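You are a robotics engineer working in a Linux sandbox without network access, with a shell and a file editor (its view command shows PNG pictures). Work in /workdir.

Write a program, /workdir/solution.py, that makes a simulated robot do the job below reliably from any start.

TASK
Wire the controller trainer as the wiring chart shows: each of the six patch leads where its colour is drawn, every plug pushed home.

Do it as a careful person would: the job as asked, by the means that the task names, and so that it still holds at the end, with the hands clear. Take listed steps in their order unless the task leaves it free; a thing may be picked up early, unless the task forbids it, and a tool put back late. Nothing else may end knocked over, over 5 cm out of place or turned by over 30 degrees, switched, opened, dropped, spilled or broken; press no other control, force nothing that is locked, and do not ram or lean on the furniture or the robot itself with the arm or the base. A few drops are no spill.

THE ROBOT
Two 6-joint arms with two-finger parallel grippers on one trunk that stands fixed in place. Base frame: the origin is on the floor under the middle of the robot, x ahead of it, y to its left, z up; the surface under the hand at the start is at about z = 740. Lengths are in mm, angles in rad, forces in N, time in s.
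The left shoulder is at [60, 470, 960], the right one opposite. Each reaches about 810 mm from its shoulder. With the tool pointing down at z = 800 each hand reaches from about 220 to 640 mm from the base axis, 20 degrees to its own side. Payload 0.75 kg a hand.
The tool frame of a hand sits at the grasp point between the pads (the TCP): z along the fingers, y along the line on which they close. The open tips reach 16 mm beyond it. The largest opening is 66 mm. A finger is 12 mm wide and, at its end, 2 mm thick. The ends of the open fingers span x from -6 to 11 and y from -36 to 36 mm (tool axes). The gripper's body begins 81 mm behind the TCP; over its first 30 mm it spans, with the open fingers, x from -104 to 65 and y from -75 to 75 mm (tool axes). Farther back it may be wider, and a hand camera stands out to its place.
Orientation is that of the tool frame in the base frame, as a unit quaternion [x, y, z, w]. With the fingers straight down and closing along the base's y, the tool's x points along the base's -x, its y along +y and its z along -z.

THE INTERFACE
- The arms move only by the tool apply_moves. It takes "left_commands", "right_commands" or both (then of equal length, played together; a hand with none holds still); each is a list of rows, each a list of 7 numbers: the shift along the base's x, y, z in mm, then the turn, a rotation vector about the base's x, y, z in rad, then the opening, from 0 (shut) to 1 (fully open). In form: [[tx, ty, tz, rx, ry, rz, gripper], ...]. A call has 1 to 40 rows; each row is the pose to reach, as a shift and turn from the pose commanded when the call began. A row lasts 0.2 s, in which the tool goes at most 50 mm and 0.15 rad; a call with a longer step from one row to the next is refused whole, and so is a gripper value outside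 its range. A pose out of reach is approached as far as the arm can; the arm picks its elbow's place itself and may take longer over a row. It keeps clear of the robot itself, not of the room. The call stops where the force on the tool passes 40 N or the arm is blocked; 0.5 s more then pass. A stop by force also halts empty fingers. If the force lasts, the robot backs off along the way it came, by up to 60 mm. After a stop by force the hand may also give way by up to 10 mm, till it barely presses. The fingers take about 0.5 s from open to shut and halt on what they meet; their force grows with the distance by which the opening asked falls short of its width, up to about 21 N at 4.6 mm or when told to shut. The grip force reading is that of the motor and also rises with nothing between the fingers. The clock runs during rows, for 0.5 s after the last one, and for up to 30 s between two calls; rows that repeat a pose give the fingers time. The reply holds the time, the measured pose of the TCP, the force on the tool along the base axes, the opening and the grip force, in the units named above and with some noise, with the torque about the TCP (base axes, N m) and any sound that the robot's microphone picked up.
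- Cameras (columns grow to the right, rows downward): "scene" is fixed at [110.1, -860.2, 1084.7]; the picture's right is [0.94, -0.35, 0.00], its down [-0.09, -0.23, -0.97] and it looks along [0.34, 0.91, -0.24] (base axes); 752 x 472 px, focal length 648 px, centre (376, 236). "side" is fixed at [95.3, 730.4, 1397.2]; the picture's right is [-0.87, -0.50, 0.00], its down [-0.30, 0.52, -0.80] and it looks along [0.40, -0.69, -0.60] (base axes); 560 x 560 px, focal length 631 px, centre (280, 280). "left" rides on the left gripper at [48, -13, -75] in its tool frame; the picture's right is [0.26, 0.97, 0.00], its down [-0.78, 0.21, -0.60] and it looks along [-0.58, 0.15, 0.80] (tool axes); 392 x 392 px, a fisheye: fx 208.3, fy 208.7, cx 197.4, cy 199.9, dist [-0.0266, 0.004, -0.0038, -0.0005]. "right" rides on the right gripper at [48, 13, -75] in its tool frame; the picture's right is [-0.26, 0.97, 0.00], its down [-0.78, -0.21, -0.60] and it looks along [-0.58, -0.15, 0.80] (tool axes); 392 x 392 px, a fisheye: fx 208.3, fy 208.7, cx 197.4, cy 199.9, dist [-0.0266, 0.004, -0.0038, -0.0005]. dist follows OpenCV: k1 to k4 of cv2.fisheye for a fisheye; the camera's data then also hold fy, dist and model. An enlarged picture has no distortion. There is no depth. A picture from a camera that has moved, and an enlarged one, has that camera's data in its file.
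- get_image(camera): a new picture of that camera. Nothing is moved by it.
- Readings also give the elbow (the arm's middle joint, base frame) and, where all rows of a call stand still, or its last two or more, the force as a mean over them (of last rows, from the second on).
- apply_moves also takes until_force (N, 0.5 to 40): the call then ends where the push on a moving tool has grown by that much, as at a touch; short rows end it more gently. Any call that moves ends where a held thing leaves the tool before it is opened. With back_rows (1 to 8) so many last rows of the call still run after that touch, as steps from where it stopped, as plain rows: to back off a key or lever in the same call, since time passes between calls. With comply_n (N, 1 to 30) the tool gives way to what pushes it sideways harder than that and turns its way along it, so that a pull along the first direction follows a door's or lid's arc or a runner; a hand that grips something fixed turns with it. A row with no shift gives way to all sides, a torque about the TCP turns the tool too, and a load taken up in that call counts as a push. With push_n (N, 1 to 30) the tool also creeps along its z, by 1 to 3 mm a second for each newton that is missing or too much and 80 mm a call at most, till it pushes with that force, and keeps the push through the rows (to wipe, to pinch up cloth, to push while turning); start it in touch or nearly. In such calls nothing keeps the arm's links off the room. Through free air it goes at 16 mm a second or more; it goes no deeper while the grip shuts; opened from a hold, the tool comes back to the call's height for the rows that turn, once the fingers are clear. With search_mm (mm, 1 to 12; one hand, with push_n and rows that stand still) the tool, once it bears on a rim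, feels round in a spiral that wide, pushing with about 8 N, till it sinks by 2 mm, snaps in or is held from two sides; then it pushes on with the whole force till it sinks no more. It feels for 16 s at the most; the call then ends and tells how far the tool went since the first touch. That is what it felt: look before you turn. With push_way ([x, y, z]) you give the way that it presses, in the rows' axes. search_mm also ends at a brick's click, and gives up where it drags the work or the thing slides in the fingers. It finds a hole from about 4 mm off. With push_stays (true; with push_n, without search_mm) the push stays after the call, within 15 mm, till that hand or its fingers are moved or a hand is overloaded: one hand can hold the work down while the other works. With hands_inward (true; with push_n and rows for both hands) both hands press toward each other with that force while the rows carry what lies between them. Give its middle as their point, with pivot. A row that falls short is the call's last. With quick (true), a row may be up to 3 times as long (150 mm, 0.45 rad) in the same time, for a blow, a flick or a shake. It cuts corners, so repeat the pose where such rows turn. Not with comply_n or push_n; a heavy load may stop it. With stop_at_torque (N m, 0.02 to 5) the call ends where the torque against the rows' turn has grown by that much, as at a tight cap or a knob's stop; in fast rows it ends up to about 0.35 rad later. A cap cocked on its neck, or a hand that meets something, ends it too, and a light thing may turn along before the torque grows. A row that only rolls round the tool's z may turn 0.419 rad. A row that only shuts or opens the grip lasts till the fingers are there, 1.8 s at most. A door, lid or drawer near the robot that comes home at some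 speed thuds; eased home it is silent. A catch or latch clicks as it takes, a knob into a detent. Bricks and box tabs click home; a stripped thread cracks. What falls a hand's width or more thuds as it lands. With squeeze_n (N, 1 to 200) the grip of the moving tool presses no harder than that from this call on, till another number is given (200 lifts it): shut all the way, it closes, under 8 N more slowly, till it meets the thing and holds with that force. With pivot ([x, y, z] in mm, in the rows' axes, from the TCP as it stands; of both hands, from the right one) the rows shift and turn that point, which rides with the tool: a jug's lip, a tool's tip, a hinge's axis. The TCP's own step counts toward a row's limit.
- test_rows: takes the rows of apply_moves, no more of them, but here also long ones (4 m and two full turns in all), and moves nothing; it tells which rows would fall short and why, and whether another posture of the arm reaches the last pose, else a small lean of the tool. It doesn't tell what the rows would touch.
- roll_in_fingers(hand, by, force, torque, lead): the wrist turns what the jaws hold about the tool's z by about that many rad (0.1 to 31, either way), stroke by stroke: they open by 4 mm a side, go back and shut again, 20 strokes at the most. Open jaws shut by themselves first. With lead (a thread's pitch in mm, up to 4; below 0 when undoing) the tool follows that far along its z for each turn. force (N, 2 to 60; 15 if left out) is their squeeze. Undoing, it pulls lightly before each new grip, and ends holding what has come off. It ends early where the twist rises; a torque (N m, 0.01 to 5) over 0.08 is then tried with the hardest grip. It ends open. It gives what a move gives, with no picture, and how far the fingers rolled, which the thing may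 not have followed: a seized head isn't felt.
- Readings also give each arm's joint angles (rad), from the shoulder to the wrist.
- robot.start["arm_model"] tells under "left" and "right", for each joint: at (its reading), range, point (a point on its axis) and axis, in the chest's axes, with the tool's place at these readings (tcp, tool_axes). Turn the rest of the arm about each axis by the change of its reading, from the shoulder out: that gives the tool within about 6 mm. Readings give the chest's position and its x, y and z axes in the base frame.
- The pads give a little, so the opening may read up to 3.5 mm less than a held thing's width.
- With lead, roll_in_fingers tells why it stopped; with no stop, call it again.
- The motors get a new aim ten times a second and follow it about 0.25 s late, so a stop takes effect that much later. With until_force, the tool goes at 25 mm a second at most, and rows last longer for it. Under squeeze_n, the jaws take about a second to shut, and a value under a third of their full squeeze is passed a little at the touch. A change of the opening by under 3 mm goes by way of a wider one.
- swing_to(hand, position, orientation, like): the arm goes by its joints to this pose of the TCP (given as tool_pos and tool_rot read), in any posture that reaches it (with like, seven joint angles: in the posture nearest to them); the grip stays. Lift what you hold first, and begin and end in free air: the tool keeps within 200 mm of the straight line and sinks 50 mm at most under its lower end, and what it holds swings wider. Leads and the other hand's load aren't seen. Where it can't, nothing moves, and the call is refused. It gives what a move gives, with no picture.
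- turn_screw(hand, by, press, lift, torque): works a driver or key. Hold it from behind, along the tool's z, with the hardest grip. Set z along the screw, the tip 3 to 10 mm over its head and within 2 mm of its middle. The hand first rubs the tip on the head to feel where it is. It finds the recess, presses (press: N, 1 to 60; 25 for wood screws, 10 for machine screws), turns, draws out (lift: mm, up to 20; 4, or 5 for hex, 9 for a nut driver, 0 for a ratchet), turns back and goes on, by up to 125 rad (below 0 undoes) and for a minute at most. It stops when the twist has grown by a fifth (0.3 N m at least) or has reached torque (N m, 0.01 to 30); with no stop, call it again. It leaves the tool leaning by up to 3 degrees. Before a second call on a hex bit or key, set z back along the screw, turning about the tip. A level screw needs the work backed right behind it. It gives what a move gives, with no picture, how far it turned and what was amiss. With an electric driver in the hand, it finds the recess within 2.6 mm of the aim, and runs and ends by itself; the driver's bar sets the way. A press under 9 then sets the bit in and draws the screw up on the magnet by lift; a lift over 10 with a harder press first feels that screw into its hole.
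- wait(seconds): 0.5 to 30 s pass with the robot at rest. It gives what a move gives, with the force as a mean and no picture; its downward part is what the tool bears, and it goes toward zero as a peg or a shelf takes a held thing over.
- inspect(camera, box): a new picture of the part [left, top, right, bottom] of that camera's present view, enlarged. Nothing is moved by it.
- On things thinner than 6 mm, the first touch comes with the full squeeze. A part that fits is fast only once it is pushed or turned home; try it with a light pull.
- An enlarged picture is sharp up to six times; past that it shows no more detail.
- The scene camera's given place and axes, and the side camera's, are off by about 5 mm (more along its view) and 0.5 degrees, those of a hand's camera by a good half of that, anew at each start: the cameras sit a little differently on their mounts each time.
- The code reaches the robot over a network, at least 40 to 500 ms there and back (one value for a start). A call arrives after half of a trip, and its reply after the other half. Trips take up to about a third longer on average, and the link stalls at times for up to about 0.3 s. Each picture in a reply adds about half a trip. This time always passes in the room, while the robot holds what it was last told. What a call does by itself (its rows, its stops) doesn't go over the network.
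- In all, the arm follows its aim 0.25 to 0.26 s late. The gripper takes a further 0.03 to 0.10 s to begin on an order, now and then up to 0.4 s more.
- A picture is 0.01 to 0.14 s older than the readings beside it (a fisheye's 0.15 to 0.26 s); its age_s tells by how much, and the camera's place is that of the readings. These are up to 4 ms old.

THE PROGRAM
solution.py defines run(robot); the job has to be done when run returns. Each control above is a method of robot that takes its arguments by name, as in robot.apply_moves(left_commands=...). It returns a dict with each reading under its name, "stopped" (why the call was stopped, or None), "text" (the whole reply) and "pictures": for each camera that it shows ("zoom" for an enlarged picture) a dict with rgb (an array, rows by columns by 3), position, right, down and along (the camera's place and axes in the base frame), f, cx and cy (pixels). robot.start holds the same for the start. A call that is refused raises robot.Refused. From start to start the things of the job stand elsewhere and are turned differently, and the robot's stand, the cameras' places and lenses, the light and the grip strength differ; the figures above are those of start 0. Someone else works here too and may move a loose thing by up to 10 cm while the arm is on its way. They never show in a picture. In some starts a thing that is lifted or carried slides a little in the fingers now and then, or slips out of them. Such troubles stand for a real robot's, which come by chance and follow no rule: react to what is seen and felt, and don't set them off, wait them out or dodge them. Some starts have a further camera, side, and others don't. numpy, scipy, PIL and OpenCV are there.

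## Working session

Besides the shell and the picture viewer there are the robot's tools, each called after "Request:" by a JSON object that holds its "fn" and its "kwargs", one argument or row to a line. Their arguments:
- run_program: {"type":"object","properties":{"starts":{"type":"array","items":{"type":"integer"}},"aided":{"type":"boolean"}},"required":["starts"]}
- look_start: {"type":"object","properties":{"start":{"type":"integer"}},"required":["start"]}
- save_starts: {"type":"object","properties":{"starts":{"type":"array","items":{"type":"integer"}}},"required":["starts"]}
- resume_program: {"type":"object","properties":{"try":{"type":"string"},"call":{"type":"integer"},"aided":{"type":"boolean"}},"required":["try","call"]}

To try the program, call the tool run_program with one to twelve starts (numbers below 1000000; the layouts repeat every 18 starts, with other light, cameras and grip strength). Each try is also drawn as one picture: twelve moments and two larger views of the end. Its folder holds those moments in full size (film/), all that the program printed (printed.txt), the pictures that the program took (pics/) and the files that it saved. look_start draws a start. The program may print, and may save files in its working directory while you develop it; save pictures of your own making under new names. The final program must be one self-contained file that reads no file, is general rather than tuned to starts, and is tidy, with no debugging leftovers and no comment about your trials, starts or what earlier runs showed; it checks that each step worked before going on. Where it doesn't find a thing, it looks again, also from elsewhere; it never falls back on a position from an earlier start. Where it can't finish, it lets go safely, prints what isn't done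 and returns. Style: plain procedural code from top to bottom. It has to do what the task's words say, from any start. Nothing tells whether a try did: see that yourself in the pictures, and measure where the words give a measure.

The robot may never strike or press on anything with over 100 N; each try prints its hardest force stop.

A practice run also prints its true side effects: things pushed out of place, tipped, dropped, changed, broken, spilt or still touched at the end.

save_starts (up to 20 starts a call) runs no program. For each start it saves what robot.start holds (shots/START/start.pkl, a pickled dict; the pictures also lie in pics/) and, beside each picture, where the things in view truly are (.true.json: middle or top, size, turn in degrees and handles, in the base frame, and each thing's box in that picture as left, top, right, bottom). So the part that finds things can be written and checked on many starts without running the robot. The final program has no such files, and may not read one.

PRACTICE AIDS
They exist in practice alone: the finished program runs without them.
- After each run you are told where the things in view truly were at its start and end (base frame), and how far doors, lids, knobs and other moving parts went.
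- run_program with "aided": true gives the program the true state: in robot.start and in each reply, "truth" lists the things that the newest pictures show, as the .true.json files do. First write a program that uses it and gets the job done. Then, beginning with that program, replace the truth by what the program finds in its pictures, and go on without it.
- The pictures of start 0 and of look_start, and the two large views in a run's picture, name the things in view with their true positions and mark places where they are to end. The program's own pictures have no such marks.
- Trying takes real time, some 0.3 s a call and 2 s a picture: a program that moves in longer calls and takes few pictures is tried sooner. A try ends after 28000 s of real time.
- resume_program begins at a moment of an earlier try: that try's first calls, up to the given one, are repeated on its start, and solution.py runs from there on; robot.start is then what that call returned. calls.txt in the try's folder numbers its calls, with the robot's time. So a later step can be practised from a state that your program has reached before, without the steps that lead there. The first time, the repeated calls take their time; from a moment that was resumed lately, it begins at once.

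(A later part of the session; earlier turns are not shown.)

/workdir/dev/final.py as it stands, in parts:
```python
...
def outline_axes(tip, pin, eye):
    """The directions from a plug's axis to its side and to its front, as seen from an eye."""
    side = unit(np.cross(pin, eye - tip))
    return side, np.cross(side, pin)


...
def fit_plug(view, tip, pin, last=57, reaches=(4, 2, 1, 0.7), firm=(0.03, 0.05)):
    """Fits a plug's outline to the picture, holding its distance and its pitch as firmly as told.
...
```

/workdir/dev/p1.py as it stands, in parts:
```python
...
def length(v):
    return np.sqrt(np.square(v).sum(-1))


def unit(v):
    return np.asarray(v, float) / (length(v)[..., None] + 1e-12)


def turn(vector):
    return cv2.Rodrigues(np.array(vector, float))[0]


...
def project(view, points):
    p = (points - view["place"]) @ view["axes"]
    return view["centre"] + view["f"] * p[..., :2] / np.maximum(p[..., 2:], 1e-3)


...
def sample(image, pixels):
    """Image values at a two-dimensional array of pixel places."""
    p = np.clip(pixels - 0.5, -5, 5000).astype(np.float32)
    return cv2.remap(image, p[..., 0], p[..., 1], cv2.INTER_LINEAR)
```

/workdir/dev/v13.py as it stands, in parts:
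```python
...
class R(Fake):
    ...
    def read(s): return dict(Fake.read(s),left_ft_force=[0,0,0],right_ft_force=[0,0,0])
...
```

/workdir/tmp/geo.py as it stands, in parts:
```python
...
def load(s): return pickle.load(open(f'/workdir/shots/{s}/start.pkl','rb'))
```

```bash
cd /workdir/dev; cat > k5.py <<'EOF'
from p6 import *
import pickle,glob
A=pickle.load(open('/workdir/tmp/appr.pkl','rb'))
def pin_excess(view, tip, pin):
    side = outline_axes(tip, pin, view["place"])[0]
    along = np.arange(-7, 6, 0.2)
    values = sample(view["tints"], project(view, tip + along[:, None, None] * pin + np.array([-0.5, 0.5, -2.8, 2.8])[:, None] * side))
    apart = length(values[:, :2, None] - values[:, None, 2:]).mean(1).min(1)
    level = np.median(apart[:12])
    end = np.cumsum(np.minimum(apart, level) - 0.5 * level).argmax()
    return along[end], level, np.median(apart[end + 2:end + 12]) if end < len(along) - 4 else 9
rows=[]
for o in A:
    if o['tilt'] is None: continue
    r=[]
    for k in [o['first']]+o['views']:
        view,plug,_=pickle.load(open(f"{o['run']}/dbg/{k:03d}.pkl",'rb')); e,l,b=pin_excess(view,*plug)
        th=np.arccos(unit(plug[0]-view['place'])@plug[1]); d=e*np.sin(th)/(14*np.cos(th)+5.2*np.sin(th))
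        r.append(f'{k}: {e:+.1f} {np.degrees(d):+.0f}deg ({l:.2f}/{b:.2f})')
        if k==o['first']: first=(e,l,b,np.degrees(d))
    rows.append((o['tilt'],first,o['run'][-11:]+' '+o['colour']+' '+o['pecks']+'  '+'  '.join(r)))
rows.sort(key=lambda r:-r[0])
for t,f,s in rows:
    if t>=4 or abs(f[3])>4: print(t,s)
E=np.array([f for t,f,s in rows if t<=1]); print(np.percentile(E,[1,5,25,50,75,95,99],axis=0).round(2))
EOF
python k5.py
```

```text
18 023_start51 black   70: +4.6 +21deg (0.33/0.06)  72: +3.6 +16deg (0.17/0.03)  74: +0.4 +2deg (0.21/0.01)
16 024_start55 red mmmmm  156: +3.2 +13deg (0.50/0.20)  159: +3.2 +13deg (0.75/0.28)  161: +2.6 +11deg (0.85/0.01)
13 024_start55 red mmmmm  136: +2.6 +11deg (0.47/0.02)  138: +2.8 +12deg (0.51/0.12)  140: +2.0 +8deg (0.72/0.05)
9 023_start37 black mmmmS  244: -0.2 -1deg (0.59/0.02)  247: +2.8 +10deg (0.64/0.02)  249: +2.8 +10deg (0.45/0.03)
7 023_start37 black mmmmm  41: +5.8 +31deg (0.25/9.00)  44: +4.2 +23deg (0.33/0.04)  46: +1.2 +6deg (0.76/0.10)
7 023_start49 green mmmmm  287: +2.0 +9deg (0.51/0.05)  290: -1.8 -12deg (0.54/0.11)  292: +5.0 +32deg (0.22/0.05)
7 024_start71 green mmmmS  227: +3.6 +17deg (0.39/0.09)  230: +5.8 +28deg (0.36/9.00)  232: +2.0 +10deg (0.47/0.02)
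6 023_start49 blue mS  122: +3.0 +16deg (0.19/0.05)  125: -0.4 -2deg (0.18/0.01)  127: -0.6 -3deg (0.23/0.06)
6 023_start51 yellow S  5: -0.2 -1deg (0.34/0.01)  7: +5.8 +29deg (0.15/9.00)  9: +5.8 +29deg (0.51/9.00)
5 023_start37 black mmmmm  67: +5.0 +28deg (0.31/0.01)  70: +1.0 +6deg (0.53/0.07)  72: +0.8 +4deg (0.63/0.14)
5 023_start44 red mmS  194: +0.2 +1deg (0.25/0.02)  196: +4.2 +19deg (0.54/0.21)  198: +0.2 +1deg (0.77/0.23)
5 023_start50 green S  219: -4.8 -34deg (1.04/0.29)  222: +5.2 +37deg (0.27/9.00)  224: -0.4 -3deg (0.70/0.05)
5 023_start50 green jjS  232: +0.4 +3deg (0.29/0.03)  235: +1.8 +14deg (0.40/0.09)  237: +5.8 +45deg (0.21/9.00)
5 024_start62 green S  195: -0.2 -1deg (0.52/0.02)  197: +0.6 +3deg (0.33/0.06)  199: +0.6 +3deg (0.31/0.07)
4 023_start39 black S  60: +5.8 +31deg (0.09/9.00)  62: +5.8 +31deg (0.03/9.00)  64: +5.8 +31deg (0.08/9.00)
4 023_start43 green mmS  258: +0.8 +4deg (0.34/0.02)  260: +5.8 +31deg (0.35/9.00)  262: +0.8 +4deg (0.28/0.02)
4 023_start51 red mmS  185: +2.6 +11deg (0.51/0.04)  187: +5.8 +26deg (0.57/9.00)  189: +2.0 +9deg (0.72/0.06)
4 023_start51 green S  225: -0.2 -1deg (0.43/0.03)  227: +0.8 +4deg (0.33/0.03)  229: +1.0 +5deg (0.17/0.02)
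4 024_start54 red S  163: +0.0 +0deg (0.32/0.01)  165: +5.8 +29deg (0.39/9.00)  167: +1.2 +6deg (0.48/0.18)
4 024_start62 red mS  149: +0.0 +0deg (0.60/0.01)  151: +0.6 +2deg (0.55/0.11)  153: -3.0 -12deg (0.60/0.13)
4 024_start64 green mS  172: +0.8 +4deg (0.54/0.01)  174: +0.8 +4deg (0.34/0.06)  176: +5.2 +25deg (0.13/9.00)
4 024_start66 blue   145: +0.0 +0deg (0.24/0.01)  147: +5.8 +25deg (0.35/9.00)  149: +2.4 +10deg (0.14/0.01)
4 024_start66 blue   150: +3.4 +15deg (0.30/0.03)  153: +1.2 +5deg (0.59/0.11)  155: +1.6 +7deg (0.12/0.01)
3 024_start62 blue S  92: -2.4 -10deg (0.62/0.21)  94: +0.0 +0deg (0.42/0.01)  96: +0.0 +0deg (0.60/0.01)
3 024_start62 green S  202: +5.0 +27deg (0.34/0.09)  205: +0.2 +1deg (0.48/0.02)  207: +0.2 +1deg (0.36/0.04)
3 024_start71 green mS  211: +1.2 +6deg (0.50/0.10)  214: -2.0 -9deg (0.64/0.23)  216: +0.8 +4deg (0.49/0.02)
2 023_start36 red S  200: +0.8 +5deg (0.52/0.02)  203: +5.2 +30deg (0.36/9.00)  205: +5.8 +34deg (0.45/9.00)
2 024_start54 yellow S  15: +1.0 +6deg (0.41/0.18)  17: -1.6 -10deg (0.65/0.25)  19: -0.4 -2deg (0.55/0.01)
1 023_start36 red S  262: +2.4 +15deg (0.52/0.11)  265: +5.8 +36deg (0.34/9.00)  267: +5.0 +31deg (0.58/0.01)
1 023_start39 red mmmS  255: +2.4 +11deg (0.63/0.19)  258: -0.4 -2deg (0.40/0.08)  260: +4.2 +19deg (0.44/0.15)
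1 023_start43 black mmS  43: +2.0 +9deg (0.62/0.26)  45: +0.0 +0deg (0.32/0.04)  47: +5.2 +24deg (0.35/9.00)
1 023_start44 red mS  211: +5.8 +27deg (0.54/9.00)  214: +5.8 +27deg (0.51/9.00)  216: +0.0 +0deg (0.72/0.06)
1 023_start49 green mmS  272: -4.8 -22deg (0.53/0.13)  275: -2.4 -11deg (0.44/0.09)  277: +0.2 +1deg (0.69/0.28)
1 024_start54 red   142: +5.8 +28deg (0.63/9.00)  145: +5.8 +28deg (0.28/9.00)  147: +5.8 +28deg (0.55/9.00)
1 024_start56 yellow S  5: +5.8 +28deg (0.30/9.00)  7: +5.8 +28deg (0.27/9.00)  9: +2.0 +10deg (0.54/0.01)
1 024_start66 blue   82: +5.8 +27deg (0.40/9.00)  84: +5.8 +27deg (0.39/9.00)  86: +5.0 +23deg (0.02/0.01)
1 024_start71 yellow S  5: +1.4 +6deg (0.49/0.11)  7: +5.8 +26deg (0.47/9.00)  9: -0.4 -2deg (0.69/0.01)
1 024_start71 red S  160: +2.2 +10deg (1.05/0.31)  163: +5.8 +27deg (0.59/9.00)  165: -0.2 -1deg (0.75/0.01)
0 023_start50 red S  161: +4.0 +19deg (0.44/0.02)  164: +5.8 +27deg (0.69/9.00)  166: +1.2 +6deg (0.70/0.07)
0 023_start52 black S  30: +5.4 +25deg (0.34/9.00)  32: +3.6 +16deg (0.41/0.01)  34: +0.6 +3deg (0.61/0.10)
0 024_start56 black S  30: +4.8 +22deg (0.46/0.22)  32: +1.2 +6deg (0.28/0.01)  34: +1.6 +7deg (0.76/0.02)
0 024_start70 black S  30: +5.8 +28deg (0.40/9.00)  32: +5.8 +28deg (0.60/9.00)  34: +3.8 +19deg (0.56/0.09)
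[[-4.000e-01  2.200e-01  1.000e-02 -2.030e+00]
 [-2.000e-01  3.000e-01  1.000e-02 -1.100e+00]
 [-2.000e-01  4.100e-01  1.000e-02 -9.500e-01]
 [-2.000e-01  4.900e-01  2.000e-02 -9.100e-01]
 [ 0.000e+00  5.600e-01  3.000e-02  0.000e+00]
 [ 2.050e+00  6.500e-01  1.800e-01  9.520e+00]
 [ 5.800e+00  7.200e-01  9.000e+00  2.765e+01]]
```

```bash
cd /workdir/dev; cat > k6.py <<'EOF'
from p6 import *
import pickle,glob,os
A=pickle.load(open('/workdir/tmp/appr.pkl','rb'))
def repitched(view, tip, pin):
    side, _ = outline_axes(tip, pin, view["place"])
    along = np.arange(-7, 8, 0.2)
    values = sample(view["tints"], project(view, tip + along[:, None, None] * pin + np.c_[[-0.5, 0.5, -2.8, 2.8]] * side))
    apart = length(values[:, :2, None] - values[:, None, 2:]).mean(1).min(1)
    level = np.median(apart[:12])
    end = np.cumsum(np.minimum(apart[:-10], level) - level / 2).argmax()
    ratio=np.median(apart[end+2:end+11])/level
    sight=unit(tip-PIN*pin-view['place']); angles=np.arccos(sight@pin)+np.arange(-0.5,0.7,0.01)
    shown=PIN*np.sin(angles)-5.2*np.cos(angles)
    pitch=(np.abs(shown-shown[50]-along[end]*np.sin(angles[50])).argmin()-50)/100
    return pitch,ratio,along[end]
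def refit(view,tip,pin,pitch):
    side,front=outline_axes(tip,pin,view['place']); sight=unit(tip-PIN*pin-view['place'])
    way=turn(pitch*unit(np.cross(sight,pin)))@pin
    edge=tip-PIN*pin+5.2*front
    start=edge+PIN*way-5.2*np.cross(side,way)
    start=start+sight*((tip-25*pin-start+25*way)@sight)
    return fit_plug(view,start,way,last=30,reaches=(1,0.7),firm=(0.4,2))
rows=[]
for o in A:
    if o['tilt'] is None: continue
    for j,k in enumerate([o['first']]+o['views']):
        view,plug,_=pickle.load(open(f"{o['run']}/dbg/{k:03d}.pkl",'rb')); pitch,ratio,e=repitched(view,*plug)
        if abs(pitch)>0.06 and ratio<0.45:
            s0=fit_plug(view,*plug,last=30,reaches=(0.7,0.7),firm=(2,2))[0]; s1,t1,p1=refit(view,*plug,pitch)
            rows.append((j>0,-o['tilt'],f"{j} tilt {o['tilt']:2d} {o['run'][-11:]}:{k} {o['colour']} {o['pecks']} pitch {np.degrees(pitch):+.0f} ratio {ratio:.2f} share {s0:.2f}->{s1:.2f} {'ADOPT' if s1>s0 else ''}"))
for r in sorted(rows): print(r[2])
EOF
python - <<'EOF'
import re
s=open('/workdir/dev/k6.py').read()
s=s.replace("A=pickle","state['offsets']={h:np.zeros(9) for h in SIDE}\nA=pickle"); open('/workdir/dev/k6.py','w').write(s)
EOF
python k6.py
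```

```text
0 tilt 18 023_start51:70 black  pitch +40 ratio 0.16 share 0.59->0.51 
0 tilt 16 024_start55:156 red mmmmm pitch +20 ratio 0.39 share 0.72->0.83 ADOPT
0 tilt 13 024_start55:136 red mmmmm pitch +14 ratio 0.05 share 0.85->0.94 ADOPT
0 tilt  7 023_start49:287 green mmmmm pitch +13 ratio 0.10 share 0.58->0.77 ADOPT
0 tilt  7 024_start71:227 green mmmmS pitch +39 ratio 0.28 share 0.69->0.47 
0 tilt  6 023_start49:122 blue mS pitch +35 ratio 0.25 share 0.61->0.45 
0 tilt  5 023_start37:67 black mmmmm pitch +33 ratio 0.03 share 0.81->0.82 ADOPT
0 tilt  5 023_start50:219 green S pitch -29 ratio 0.26 share 0.73->0.45 
0 tilt  5 023_start50:232 green jjS pitch +37 ratio 0.08 share 0.72->0.50 
0 tilt  4 023_start43:258 green mmS pitch +6 ratio 0.06 share 0.77->0.70 
0 tilt  4 023_start51:185 red mmS pitch +16 ratio 0.09 share 0.66->0.59 
0 tilt  4 024_start64:172 green mS pitch +5 ratio 0.01 share 0.85->0.85 
0 tilt  4 024_start66:150 blue  pitch +22 ratio 0.10 share 0.71->0.61 
0 tilt  3 024_start62:202 green S pitch +35 ratio 0.22 share 0.68->0.60 
0 tilt  3 024_start62:92 blue S pitch -11 ratio 0.32 share 0.94->0.76 
0 tilt  3 024_start71:211 green mS pitch +7 ratio 0.18 share 0.66->0.65 
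0 tilt  2 023_start36:200 red S pitch +6 ratio 0.04 share 1.00->0.94 
0 tilt  2 024_start54:15 yellow S pitch +9 ratio 0.44 share 0.85->0.87 ADOPT
0 tilt  1 023_start36:262 red S pitch +29 ratio 0.23 share 0.72->0.65 
0 tilt  1 023_start39:255 red mmmS pitch +15 ratio 0.28 share 0.91->0.73 
0 tilt  1 023_start43:43 black mmS pitch +13 ratio 0.42 share 0.75->0.79 ADOPT
0 tilt  1 023_start49:272 green mmS pitch -22 ratio 0.24 share 0.80->0.50 
0 tilt  1 024_start71:160 red S pitch +14 ratio 0.30 share 0.90->0.83 
0 tilt  1 024_start71:5 yellow S pitch +9 ratio 0.24 share 0.97->0.90 
0 tilt  0 023_start50:161 red S pitch +40 ratio 0.04 share 0.81->0.60 
1 tilt 18 023_start51:72 black  pitch +29 ratio 0.18 share 0.56->0.42 
1 tilt 16 024_start55:159 red mmmmm pitch +19 ratio 0.34 share 0.63->0.91 ADOPT
2 tilt 16 024_start55:161 red mmmmm pitch +15 ratio 0.01 share 0.64->0.81 ADOPT
1 tilt 13 024_start55:138 red mmmmm pitch +16 ratio 0.21 share 0.77->0.86 ADOPT
2 tilt 13 024_start55:140 red mmmmm pitch +11 ratio 0.07 share 0.65->0.83 ADOPT
1 tilt  9 023_start37:247 black mmmmS pitch +13 ratio 0.04 share 0.66->0.69 ADOPT
2 tilt  9 023_start37:249 black mmmmS pitch +13 ratio 0.06 share 0.62->0.77 ADOPT
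1 tilt  7 023_start37:44 black mmmmm pitch +34 ratio 0.26 share 0.76->0.69 
1 tilt  7 023_start49:290 green mmmmm pitch -13 ratio 0.22 share 0.86->0.89 ADOPT
2 tilt  7 023_start37:46 black mmmmm pitch +9 ratio 0.13 share 0.90->0.88 
2 tilt  7 023_start49:292 green mmmmm pitch +26 ratio 0.23 share 0.74->0.74 
2 tilt  7 024_start71:232 green mmmmS pitch +14 ratio 0.04 share 0.66->0.65 
1 tilt  5 023_start37:70 black mmmmm pitch +8 ratio 0.14 share 0.76->0.74 
1 tilt  5 023_start44:196 red mmS pitch +40 ratio 0.39 share 0.84->0.58 
1 tilt  5 023_start50:222 green S pitch +24 ratio 0.21 share 0.78->0.66 
1 tilt  5 023_start50:235 green jjS pitch +21 ratio 0.24 share 0.56->0.68 ADOPT
1 tilt  5 024_start62:197 green S pitch +4 ratio 0.19 share 0.81->0.89 ADOPT
2 tilt  5 023_start37:72 black mmmmm pitch +6 ratio 0.19 share 0.80->0.84 ADOPT
2 tilt  5 024_start62:199 green S pitch +4 ratio 0.21 share 0.85->0.95 ADOPT
1 tilt  4 023_start43:260 green mmS pitch +34 ratio 0.44 share 0.57->0.62 ADOPT
1 tilt  4 023_start51:227 green S pitch +5 ratio 0.10 share 0.84->0.87 ADOPT
1 tilt  4 024_start64:174 green mS pitch +5 ratio 0.18 share 0.69->0.68 
1 tilt  4 024_start66:153 blue  pitch +6 ratio 0.20 share 0.80->0.76 
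2 tilt  4 023_start43:262 green mmS pitch +6 ratio 0.08 share 0.70->0.74 ADOPT
2 tilt  4 023_start51:189 red mmS pitch +12 ratio 0.08 share 0.62->0.61 
2 tilt  4 023_start51:229 green S pitch +6 ratio 0.12 share 0.72->0.75 ADOPT
2 tilt  4 024_start54:167 red S pitch +8 ratio 0.39 share 0.62->0.73 ADOPT
2 tilt  4 024_start62:153 red mS pitch -13 ratio 0.22 share 0.85->0.65 
2 tilt  4 024_start66:149 blue  pitch +14 ratio 0.08 share 0.64->0.56 
2 tilt  4 024_start66:155 blue  pitch +9 ratio 0.07 share 0.58->0.61 ADOPT
1 tilt  3 023_start36:216 red S pitch +29 ratio 0.09 share 0.90->0.77 
1 tilt  3 024_start64:154 red S pitch +40 ratio 0.05 share 0.72->0.63 
1 tilt  3 024_start71:214 green mS pitch -10 ratio 0.37 share 0.57->0.47 
2 tilt  3 024_start55:55 black mS pitch -11 ratio 0.42 share 0.68->0.58 
2 tilt  3 024_start64:156 red S pitch +19 ratio 0.17 share 0.77->0.74 
2 tilt  3 024_start71:216 green mS pitch +5 ratio 0.05 share 0.60->0.62 ADOPT
1 tilt  2 023_start36:203 red S pitch +31 ratio 0.03 share 0.96->0.68 
1 tilt  2 023_start42:80 blue S pitch +29 ratio 0.03 share 0.59->0.70 ADOPT
1 tilt  2 023_start44:186 red S pitch +32 ratio 0.03 share 0.89->0.75 
1 tilt  2 023_start50:214 green S pitch +27 ratio 0.02 share 0.86->0.53 
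1 tilt  2 023_start52:7 yellow S pitch +8 ratio 0.36 share 0.84->0.79 
1 tilt  2 024_start56:143 red S pitch +38 ratio 0.05 share 0.55->0.65 ADOPT
1 tilt  2 024_start66:116 blue  pitch +36 ratio 0.27 share 0.89->0.58 
2 tilt  2 023_start39:84 blue mmS pitch +37 ratio 0.34 share 0.69->0.78 ADOPT
2 tilt  2 023_start42:82 blue S pitch -5 ratio 0.05 share 0.62->0.64 ADOPT
2 tilt  2 023_start44:188 red S pitch +20 ratio 0.14 share 1.00->0.79 
2 tilt  2 023_start50:216 green S pitch +27 ratio 0.45 share 0.83->0.68 
2 tilt  2 023_start52:9 yellow S pitch +29 ratio 0.32 share 0.82->0.62 
2 tilt  2 024_start55:74 blue S pitch +19 ratio 0.24 share 0.71->0.76 ADOPT
2 tilt  2 024_start56:135 red S pitch +18 ratio 0.10 share 0.77->0.69 
2 tilt  2 024_start56:145 red S pitch +38 ratio 0.10 share 0.72->0.62 
2 tilt  2 024_start62:61 black S pitch +40 ratio 0.03 share 0.77->0.61 
2 tilt  2 024_start66:9 yellow mS pitch -15 ratio 0.36 share 0.94->0.84 
2 tilt  2 024_start68:151 red S pitch -23 ratio 0.34 share 0.84->0.44 
2 tilt  2 024_start68:171 green S pitch +36 ratio 0.24 share 0.98->0.63 
1 tilt  1 023_start36:265 red S pitch +29 ratio 0.02 share 0.72->0.79 ADOPT
1 tilt  1 023_start36:45 black S pitch +38 ratio 0.02 share 0.96->0.61 
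1 tilt  1 023_start36:7 yellow S pitch +14 ratio 0.02 share 0.64->0.73 ADOPT
1 tilt  1 023_start36:74 blue S pitch -22 ratio 0.44 share 0.82->0.38 
1 tilt  1 023_start37:101 black S pitch +21 ratio 0.04 share 0.84->0.60 
1 tilt  1 023_start37:24 yellow S pitch +15 ratio 0.02 share 0.83->0.80 
1 tilt  1 023_start39:210 red mmmS pitch +37 ratio 0.09 share 0.87->0.59 
1 tilt  1 023_start39:237 red mmmmm pitch +40 ratio 0.19 share 0.86->0.58 
1 tilt  1 023_start39:29 black mmmmj pitch +33 ratio 0.32 share 0.76->0.72 
1 tilt  1 023_start39:7 yellow S pitch +7 ratio 0.01 share 0.96->0.80 
1 tilt  1 023_start41:11 yellow S pitch +9 ratio 0.01 share 0.77->0.76 
1 tilt  1 023_start41:196 green mS pitch +22 ratio 0.14 share 0.74->0.69 
1 tilt  1 023_start41:86 blue S pitch +40 ratio 0.03 share 0.77->0.60 
1 tilt  1 023_start43:20 yellow S pitch +5 ratio 0.03 share 0.76->0.79 ADOPT
1 tilt  1 023_start43:226 red S pitch +40 ratio 0.25 share 0.61->0.59 
1 tilt  1 023_start43:32 black S pitch +5 ratio 0.02 share 0.86->0.88 ADOPT
1 tilt  1 023_start44:214 red mS pitch +40 ratio 0.33 share 0.77->0.72 
1 tilt  1 023_start44:47 black S pitch +5 ratio 0.36 share 0.67->0.75 ADOPT
1 tilt  1 023_start49:214 red S pitch -11 ratio 0.19 share 0.68->0.56 
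1 tilt  1 023_start49:275 green mmS pitch -11 ratio 0.20 share 0.63->0.51 
1 tilt  1 023_start49:70 black S pitch +37 ratio 0.02 share 0.96->0.51 
1 tilt  1 023_start49:86 blue mmmmS pitch +18 ratio 0.10 share 0.62->0.61 
1 tilt  1 023_start50:143 red mmmmm pitch +5 ratio 0.03 share 0.88->0.83 
1 tilt  1 023_start50:7 yellow S pitch +40 ratio 0.03 share 0.94->0.60 
1 tilt  1 023_start51:105 blue S pitch -21 ratio 0.34 share 0.60->0.37 
1 tilt  1 023_start51:119 blue S pitch +32 ratio 0.24 share 0.66->0.66 ADOPT
1 tilt  1 023_start51:84 black S pitch -6 ratio 0.11 share 0.92->0.85 
1 tilt  1 024_start54:155 red S pitch +11 ratio 0.06 share 0.61->0.67 ADOPT
1 tilt  1 024_start55:197 red S pitch +40 ratio 0.24 share 0.85->0.63 
1 tilt  1 024_start55:233 green S pitch +36 ratio 0.18 share 0.87->0.59 
1 tilt  1 024_start56:176 green S pitch +37 ratio 0.12 share 0.94->0.56 
1 tilt  1 024_start56:20 yellow S pitch +6 ratio 0.22 share 0.82->0.86 ADOPT
1 tilt  1 024_start56:60 blue S pitch +22 ratio 0.07 share 0.84->0.73 
1 tilt  1 024_start56:7 yellow S pitch +40 ratio 0.03 share 0.85->0.78 
1 tilt  1 024_start57:142 red S pitch +39 ratio 0.27 share 0.79->0.64 
1 tilt  1 024_start57:172 green S pitch +13 ratio 0.12 share 0.88->0.76 
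1 tilt  1 024_start57:7 yellow S pitch +30 ratio 0.02 share 0.79->0.70 
1 tilt  1 024_start58:191 red S pitch +39 ratio 0.01 share 0.77->0.61 
1 tilt  1 024_start58:48 black S pitch -5 ratio 0.39 share 0.84->0.81 
1 tilt  1 024_start58:7 yellow S pitch -23 ratio 0.15 share 0.65->0.46 
1 tilt  1 024_start58:76 blue S pitch +28 ratio 0.02 share 0.63->0.70 ADOPT
1 tilt  1 024_start62:30 yellow S pitch +11 ratio 0.03 share 0.86->0.82 
1 tilt  1 024_start62:46 black S pitch +38 ratio 0.31 share 0.84->0.65 
1 tilt  1 024_start64:141 red S pitch +9 ratio 0.29 share 0.78->0.89 ADOPT
1 tilt  1 024_start64:190 green S pitch +14 ratio 0.13 share 0.70->0.74 ADOPT
1 tilt  1 024_start64:55 black S pitch +36 ratio 0.01 share 0.94->0.62 
1 tilt  1 024_start66:100 blue  pitch +33 ratio 0.43 share 0.89->0.52 
1 tilt  1 024_start66:68 blue  pitch +15 ratio 0.30 share 0.64->0.68 ADOPT
1 tilt  1 024_start68:7 yellow S pitch +40 ratio 0.10 share 0.85->0.56 
1 tilt  1 024_start70:168 green S pitch +9 ratio 0.44 share 0.78->0.81 ADOPT
1 tilt  1 024_start71:193 green S pitch -15 ratio 0.16 share 0.77->0.64 
1 tilt  1 024_start71:206 green S pitch +21 ratio 0.05 share 0.82->0.70 
2 tilt  1 023_start36:153 red S pitch -9 ratio 0.42 share 0.78->0.63 
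2 tilt  1 023_start36:267 red S pitch +29 ratio 0.04 share 0.73->0.57 
2 tilt  1 023_start36:34 black S pitch +11 ratio 0.01 share 0.83->0.90 ADOPT
2 tilt  1 023_start36:47 black S pitch +14 ratio 0.23 share 0.96->0.84 
2 tilt  1 023_start36:63 blue S pitch +31 ratio 0.08 share 0.63->0.65 ADOPT
2 tilt  1 023_start36:9 yellow S pitch +40 ratio 0.01 share 0.83->0.57 
2 tilt  1 023_start37:9 yellow S pitch -14 ratio 0.28 share 0.75->0.58 
2 tilt  1 023_start39:212 red mmmS pitch +15 ratio 0.01 share 0.81->0.72 
2 tilt  1 023_start39:260 red mmmS pitch +40 ratio 0.13 share 0.97->0.56 
2 tilt  1 023_start39:31 black mmmmj pitch +6 ratio 0.13 share 1.00->0.75 
2 tilt  1 023_start41:13 yellow S pitch +31 ratio 0.01 share 0.61->0.64 ADOPT
2 tilt  1 023_start41:59 black S pitch -4 ratio 0.05 share 0.76->0.65 
2 tilt  1 023_start41:75 blue S pitch +5 ratio 0.02 share 0.89->0.90 ADOPT
2 tilt  1 023_start41:88 blue S pitch +8 ratio 0.07 share 0.95->0.87 
2 tilt  1 023_start42:53 black S pitch +35 ratio 0.08 share 0.85->0.56 
2 tilt  1 023_start43:228 red S pitch +15 ratio 0.13 share 0.57->0.58 ADOPT
2 tilt  1 023_start43:249 green S pitch -6 ratio 0.15 share 0.80->0.79 
2 tilt  1 023_start43:47 black mmS pitch +40 ratio 0.03 share 0.85->0.66 
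2 tilt  1 023_start44:113 blue S pitch +37 ratio 0.04 share 0.81->0.63 
2 tilt  1 023_start44:266 green mS pitch +40 ratio 0.30 share 0.96->0.70 
2 tilt  1 023_start44:49 black S pitch +16 ratio 0.32 share 0.79->0.69 
2 tilt  1 023_start47:40 black S pitch +9 ratio 0.10 share 0.78->0.66 
2 tilt  1 023_start47:84 blue S pitch +26 ratio 0.25 share 0.76->0.78 ADOPT
2 tilt  1 023_start47:9 yellow S pitch +40 ratio 0.19 share 0.87->0.62 
2 tilt  1 023_start49:256 green mmmmm pitch -5 ratio 0.14 share 0.90->0.82 
2 tilt  1 023_start49:72 black S pitch +17 ratio 0.42 share 0.98->0.82 
2 tilt  1 023_start50:145 red mmmmm pitch +27 ratio 0.30 share 0.94->0.82 
2 tilt  1 023_start50:9 yellow S pitch +9 ratio 0.01 share 0.88->0.78 
2 tilt  1 023_start50:95 blue S pitch +18 ratio 0.04 share 0.75->0.68 
2 tilt  1 023_start51:31 black S pitch +26 ratio 0.05 share 0.85->0.71 
2 tilt  1 023_start51:58 black S pitch +32 ratio 0.13 share 0.83->0.64 
2 tilt  1 023_start52:64 blue S pitch +21 ratio 0.09 share 0.70->0.82 ADOPT
2 tilt  1 024_start54:147 red  pitch +39 ratio 0.34 share 0.73->0.71 
2 tilt  1 024_start54:157 red S pitch +23 ratio 0.08 share 0.69->0.69 ADOPT
2 tilt  1 024_start54:187 green mS pitch +40 ratio 0.13 share 0.85->0.63 
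2 tilt  1 024_start54:9 yellow S pitch +28 ratio 0.05 share 0.87->0.67 
2 tilt  1 024_start55:186 red S pitch +11 ratio 0.08 share 0.90->0.82 
2 tilt  1 024_start55:199 red S pitch +13 ratio 0.21 share 0.82->0.69 
2 tilt  1 024_start55:222 green S pitch +40 ratio 0.28 share 0.98->0.58 
2 tilt  1 024_start55:42 black S pitch +34 ratio 0.33 share 0.94->0.54 
2 tilt  1 024_start56:22 yellow S pitch -16 ratio 0.36 share 0.80->0.50 
2 tilt  1 024_start56:62 blue S pitch +28 ratio 0.01 share 0.81->0.64 
2 tilt  1 024_start56:75 blue S pitch +18 ratio 0.17 share 0.65->0.82 ADOPT
2 tilt  1 024_start56:9 yellow S pitch +14 ratio 0.01 share 0.79->0.62 
2 tilt  1 024_start57:144 red S pitch +24 ratio 0.13 share 0.86->0.68 
2 tilt  1 024_start57:60 blue S pitch +26 ratio 0.03 share 0.80->0.76 
2 tilt  1 024_start58:193 red S pitch -13 ratio 0.36 share 0.80->0.49 
2 tilt  1 024_start58:34 black S pitch -15 ratio 0.40 share 0.88->0.60 
2 tilt  1 024_start58:9 yellow S pitch +20 ratio 0.05 share 0.58->0.57 
2 tilt  1 024_start62:169 red S pitch +10 ratio 0.19 share 0.58->0.57 
2 tilt  1 024_start62:48 black S pitch +38 ratio 0.23 share 0.87->0.68 
2 tilt  1 024_start62:9 yellow mS pitch +22 ratio 0.14 share 0.91->0.64 
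2 tilt  1 024_start63:167 green S pitch +40 ratio 0.08 share 0.90->0.63 
2 tilt  1 024_start63:34 black S pitch +8 ratio 0.14 share 0.72->0.78 ADOPT
2 tilt  1 024_start63:80 blue S pitch -6 ratio 0.02 share 0.84->0.67 
2 tilt  1 024_start64:143 red S pitch -17 ratio 0.09 share 0.73->0.60 
2 tilt  1 024_start64:57 black S pitch -8 ratio 0.17 share 0.92->0.85 
2 tilt  1 024_start66:124 blue  pitch -21 ratio 0.04 share 0.73->0.64 
2 tilt  1 024_start66:321 red  pitch +9 ratio 0.28 share 0.82->0.88 ADOPT
2 tilt  1 024_start66:86 blue  pitch +40 ratio 0.20 share 0.62->0.42 
2 tilt  1 024_start66:92 blue  pitch +40 ratio 0.16 share 0.65->0.45 
2 tilt  1 024_start68:128 red mmS pitch +38 ratio 0.41 share 0.73->0.66 
2 tilt  1 024_start68:73 blue S pitch +10 ratio 0.09 share 0.67->0.66 
2 tilt  1 024_start68:9 yellow S pitch +9 ratio 0.01 share 0.82->0.76 
2 tilt  1 024_start70:63 blue S pitch +10 ratio 0.07 share 0.81->0.79 
2 tilt  1 024_start71:195 green S pitch +40 ratio 0.28 share 0.89->0.69 
2 tilt  1 024_start71:41 black S pitch +19 ratio 0.03 share 0.82->0.74 
1 tilt  0 023_start37:36 black S pitch +36 ratio 0.04 share 0.76->0.70 
1 tilt  0 023_start39:309 green mmS pitch -15 ratio 0.34 share 0.81->0.50 
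1 tilt  0 023_start42:184 green S pitch -18 ratio 0.27 share 0.85->0.48 
1 tilt  0 023_start43:199 red S pitch +40 ratio 0.40 share 0.85->0.67 
1 tilt  0 023_start47:218 green S pitch -22 ratio 0.40 share 0.77->0.45 
1 tilt  0 023_start49:320 green S pitch -19 ratio 0.33 share 0.82->0.55 
1 tilt  0 023_start50:181 red S pitch +29 ratio 0.26 share 0.74->0.59 
1 tilt  0 023_start50:80 blue S pitch +40 ratio 0.20 share 0.88->0.59 
1 tilt  0 023_start51:235 green S pitch +40 ratio 0.23 share 0.71->0.59 
1 tilt  0 023_start52:32 black S pitch +30 ratio 0.02 share 0.71->0.68 
1 tilt  0 024_start54:201 green mmmmS pitch +11 ratio 0.15 share 0.92->0.79 
1 tilt  0 024_start56:163 green S pitch +19 ratio 0.02 share 0.82->0.77 
1 tilt  0 024_start56:32 black S pitch +7 ratio 0.03 share 0.86->0.92 ADOPT
1 tilt  0 024_start56:48 black S pitch +13 ratio 0.02 share 1.00->0.85 
1 tilt  0 024_start63:145 red S pitch +40 ratio 0.08 share 0.74->0.62 
1 tilt  0 024_start63:178 green S pitch +18 ratio 0.04 share 0.90->0.73 
1 tilt  0 024_start63:49 black S pitch -20 ratio 0.38 share 0.91->0.61 
1 tilt  0 024_start64:27 yellow S pitch +9 ratio 0.02 share 0.68->0.88 ADOPT
1 tilt  0 024_start64:39 black mS pitch +38 ratio 0.02 share 0.78->0.62 
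1 tilt  0 024_start68:58 blue S pitch +26 ratio 0.04 share 0.87->0.62 
1 tilt  0 024_start70:32 black S pitch +38 ratio 0.02 share 0.75->0.80 ADOPT
1 tilt  0 024_start70:7 yellow S pitch +16 ratio 0.13 share 0.82->0.82 
2 tilt  0 023_start36:171 red S pitch +40 ratio 0.08 share 0.69->0.61 
2 tilt  0 023_start39:292 green mmS pitch +40 ratio 0.13 share 0.95->0.57 
2 tilt  0 023_start41:49 black S pitch +11 ratio 0.16 share 0.85->0.87 ADOPT
2 tilt  0 023_start42:173 green S pitch +40 ratio 0.44 share 0.88->0.64 
2 tilt  0 023_start42:186 green S pitch -9 ratio 0.09 share 0.69->0.50 
2 tilt  0 023_start42:37 black S pitch +17 ratio 0.35 share 0.85->0.69 
2 tilt  0 023_start42:69 blue S pitch +5 ratio 0.29 share 0.91->0.82 
2 tilt  0 023_start43:201 red S pitch +20 ratio 0.09 share 0.81->0.71 
2 tilt  0 023_start44:256 green S pitch +40 ratio 0.37 share 0.88->0.64 
2 tilt  0 023_start47:181 red S pitch +40 ratio 0.01 share 0.90->0.57 
2 tilt  0 023_start49:30 yellow S pitch +28 ratio 0.01 share 1.00->0.68 
2 tilt  0 023_start49:322 green S pitch +15 ratio 0.10 share 0.81->0.78 
2 tilt  0 023_start50:166 red S pitch +7 ratio 0.11 share 0.85->0.90 ADOPT
2 tilt  0 023_start51:19 yellow S pitch +22 ratio 0.11 share 0.77->0.69 
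2 tilt  0 024_start54:141 red  pitch -5 ratio 0.38 share 0.77->0.75 
2 tilt  0 024_start54:203 green mmmmS pitch +40 ratio 0.05 share 0.98->0.59 
2 tilt  0 024_start54:53 black S pitch +11 ratio 0.25 share 0.94->0.88 
2 tilt  0 024_start54:69 blue S pitch +19 ratio 0.06 share 0.77->0.70 
2 tilt  0 024_start55:9 yellow S pitch -19 ratio 0.32 share 0.82->0.55 
2 tilt  0 024_start56:165 green S pitch +26 ratio 0.15 share 0.89->0.66 
2 tilt  0 024_start56:34 black S pitch +10 ratio 0.02 share 0.82->0.87 ADOPT
2 tilt  0 024_start56:50 black S pitch +40 ratio 0.11 share 0.88->0.67 
2 tilt  0 024_start63:137 red S pitch +40 ratio 0.07 share 0.68->0.64 
2 tilt  0 024_start63:147 red S pitch +6 ratio 0.41 share 0.85->0.92 ADOPT
2 tilt  0 024_start63:67 blue S pitch -4 ratio 0.13 share 0.81->0.72 
2 tilt  0 024_start64:41 black mS pitch +20 ratio 0.29 share 0.78->0.74 
2 tilt  0 024_start68:60 blue S pitch +19 ratio 0.07 share 0.83->0.78 
2 tilt  0 024_start70:145 red S pitch +10 ratio 0.14 share 0.60->0.79 ADOPT
2 tilt  0 024_start70:34 black S pitch +38 ratio 0.15 share 0.77->0.65 
```

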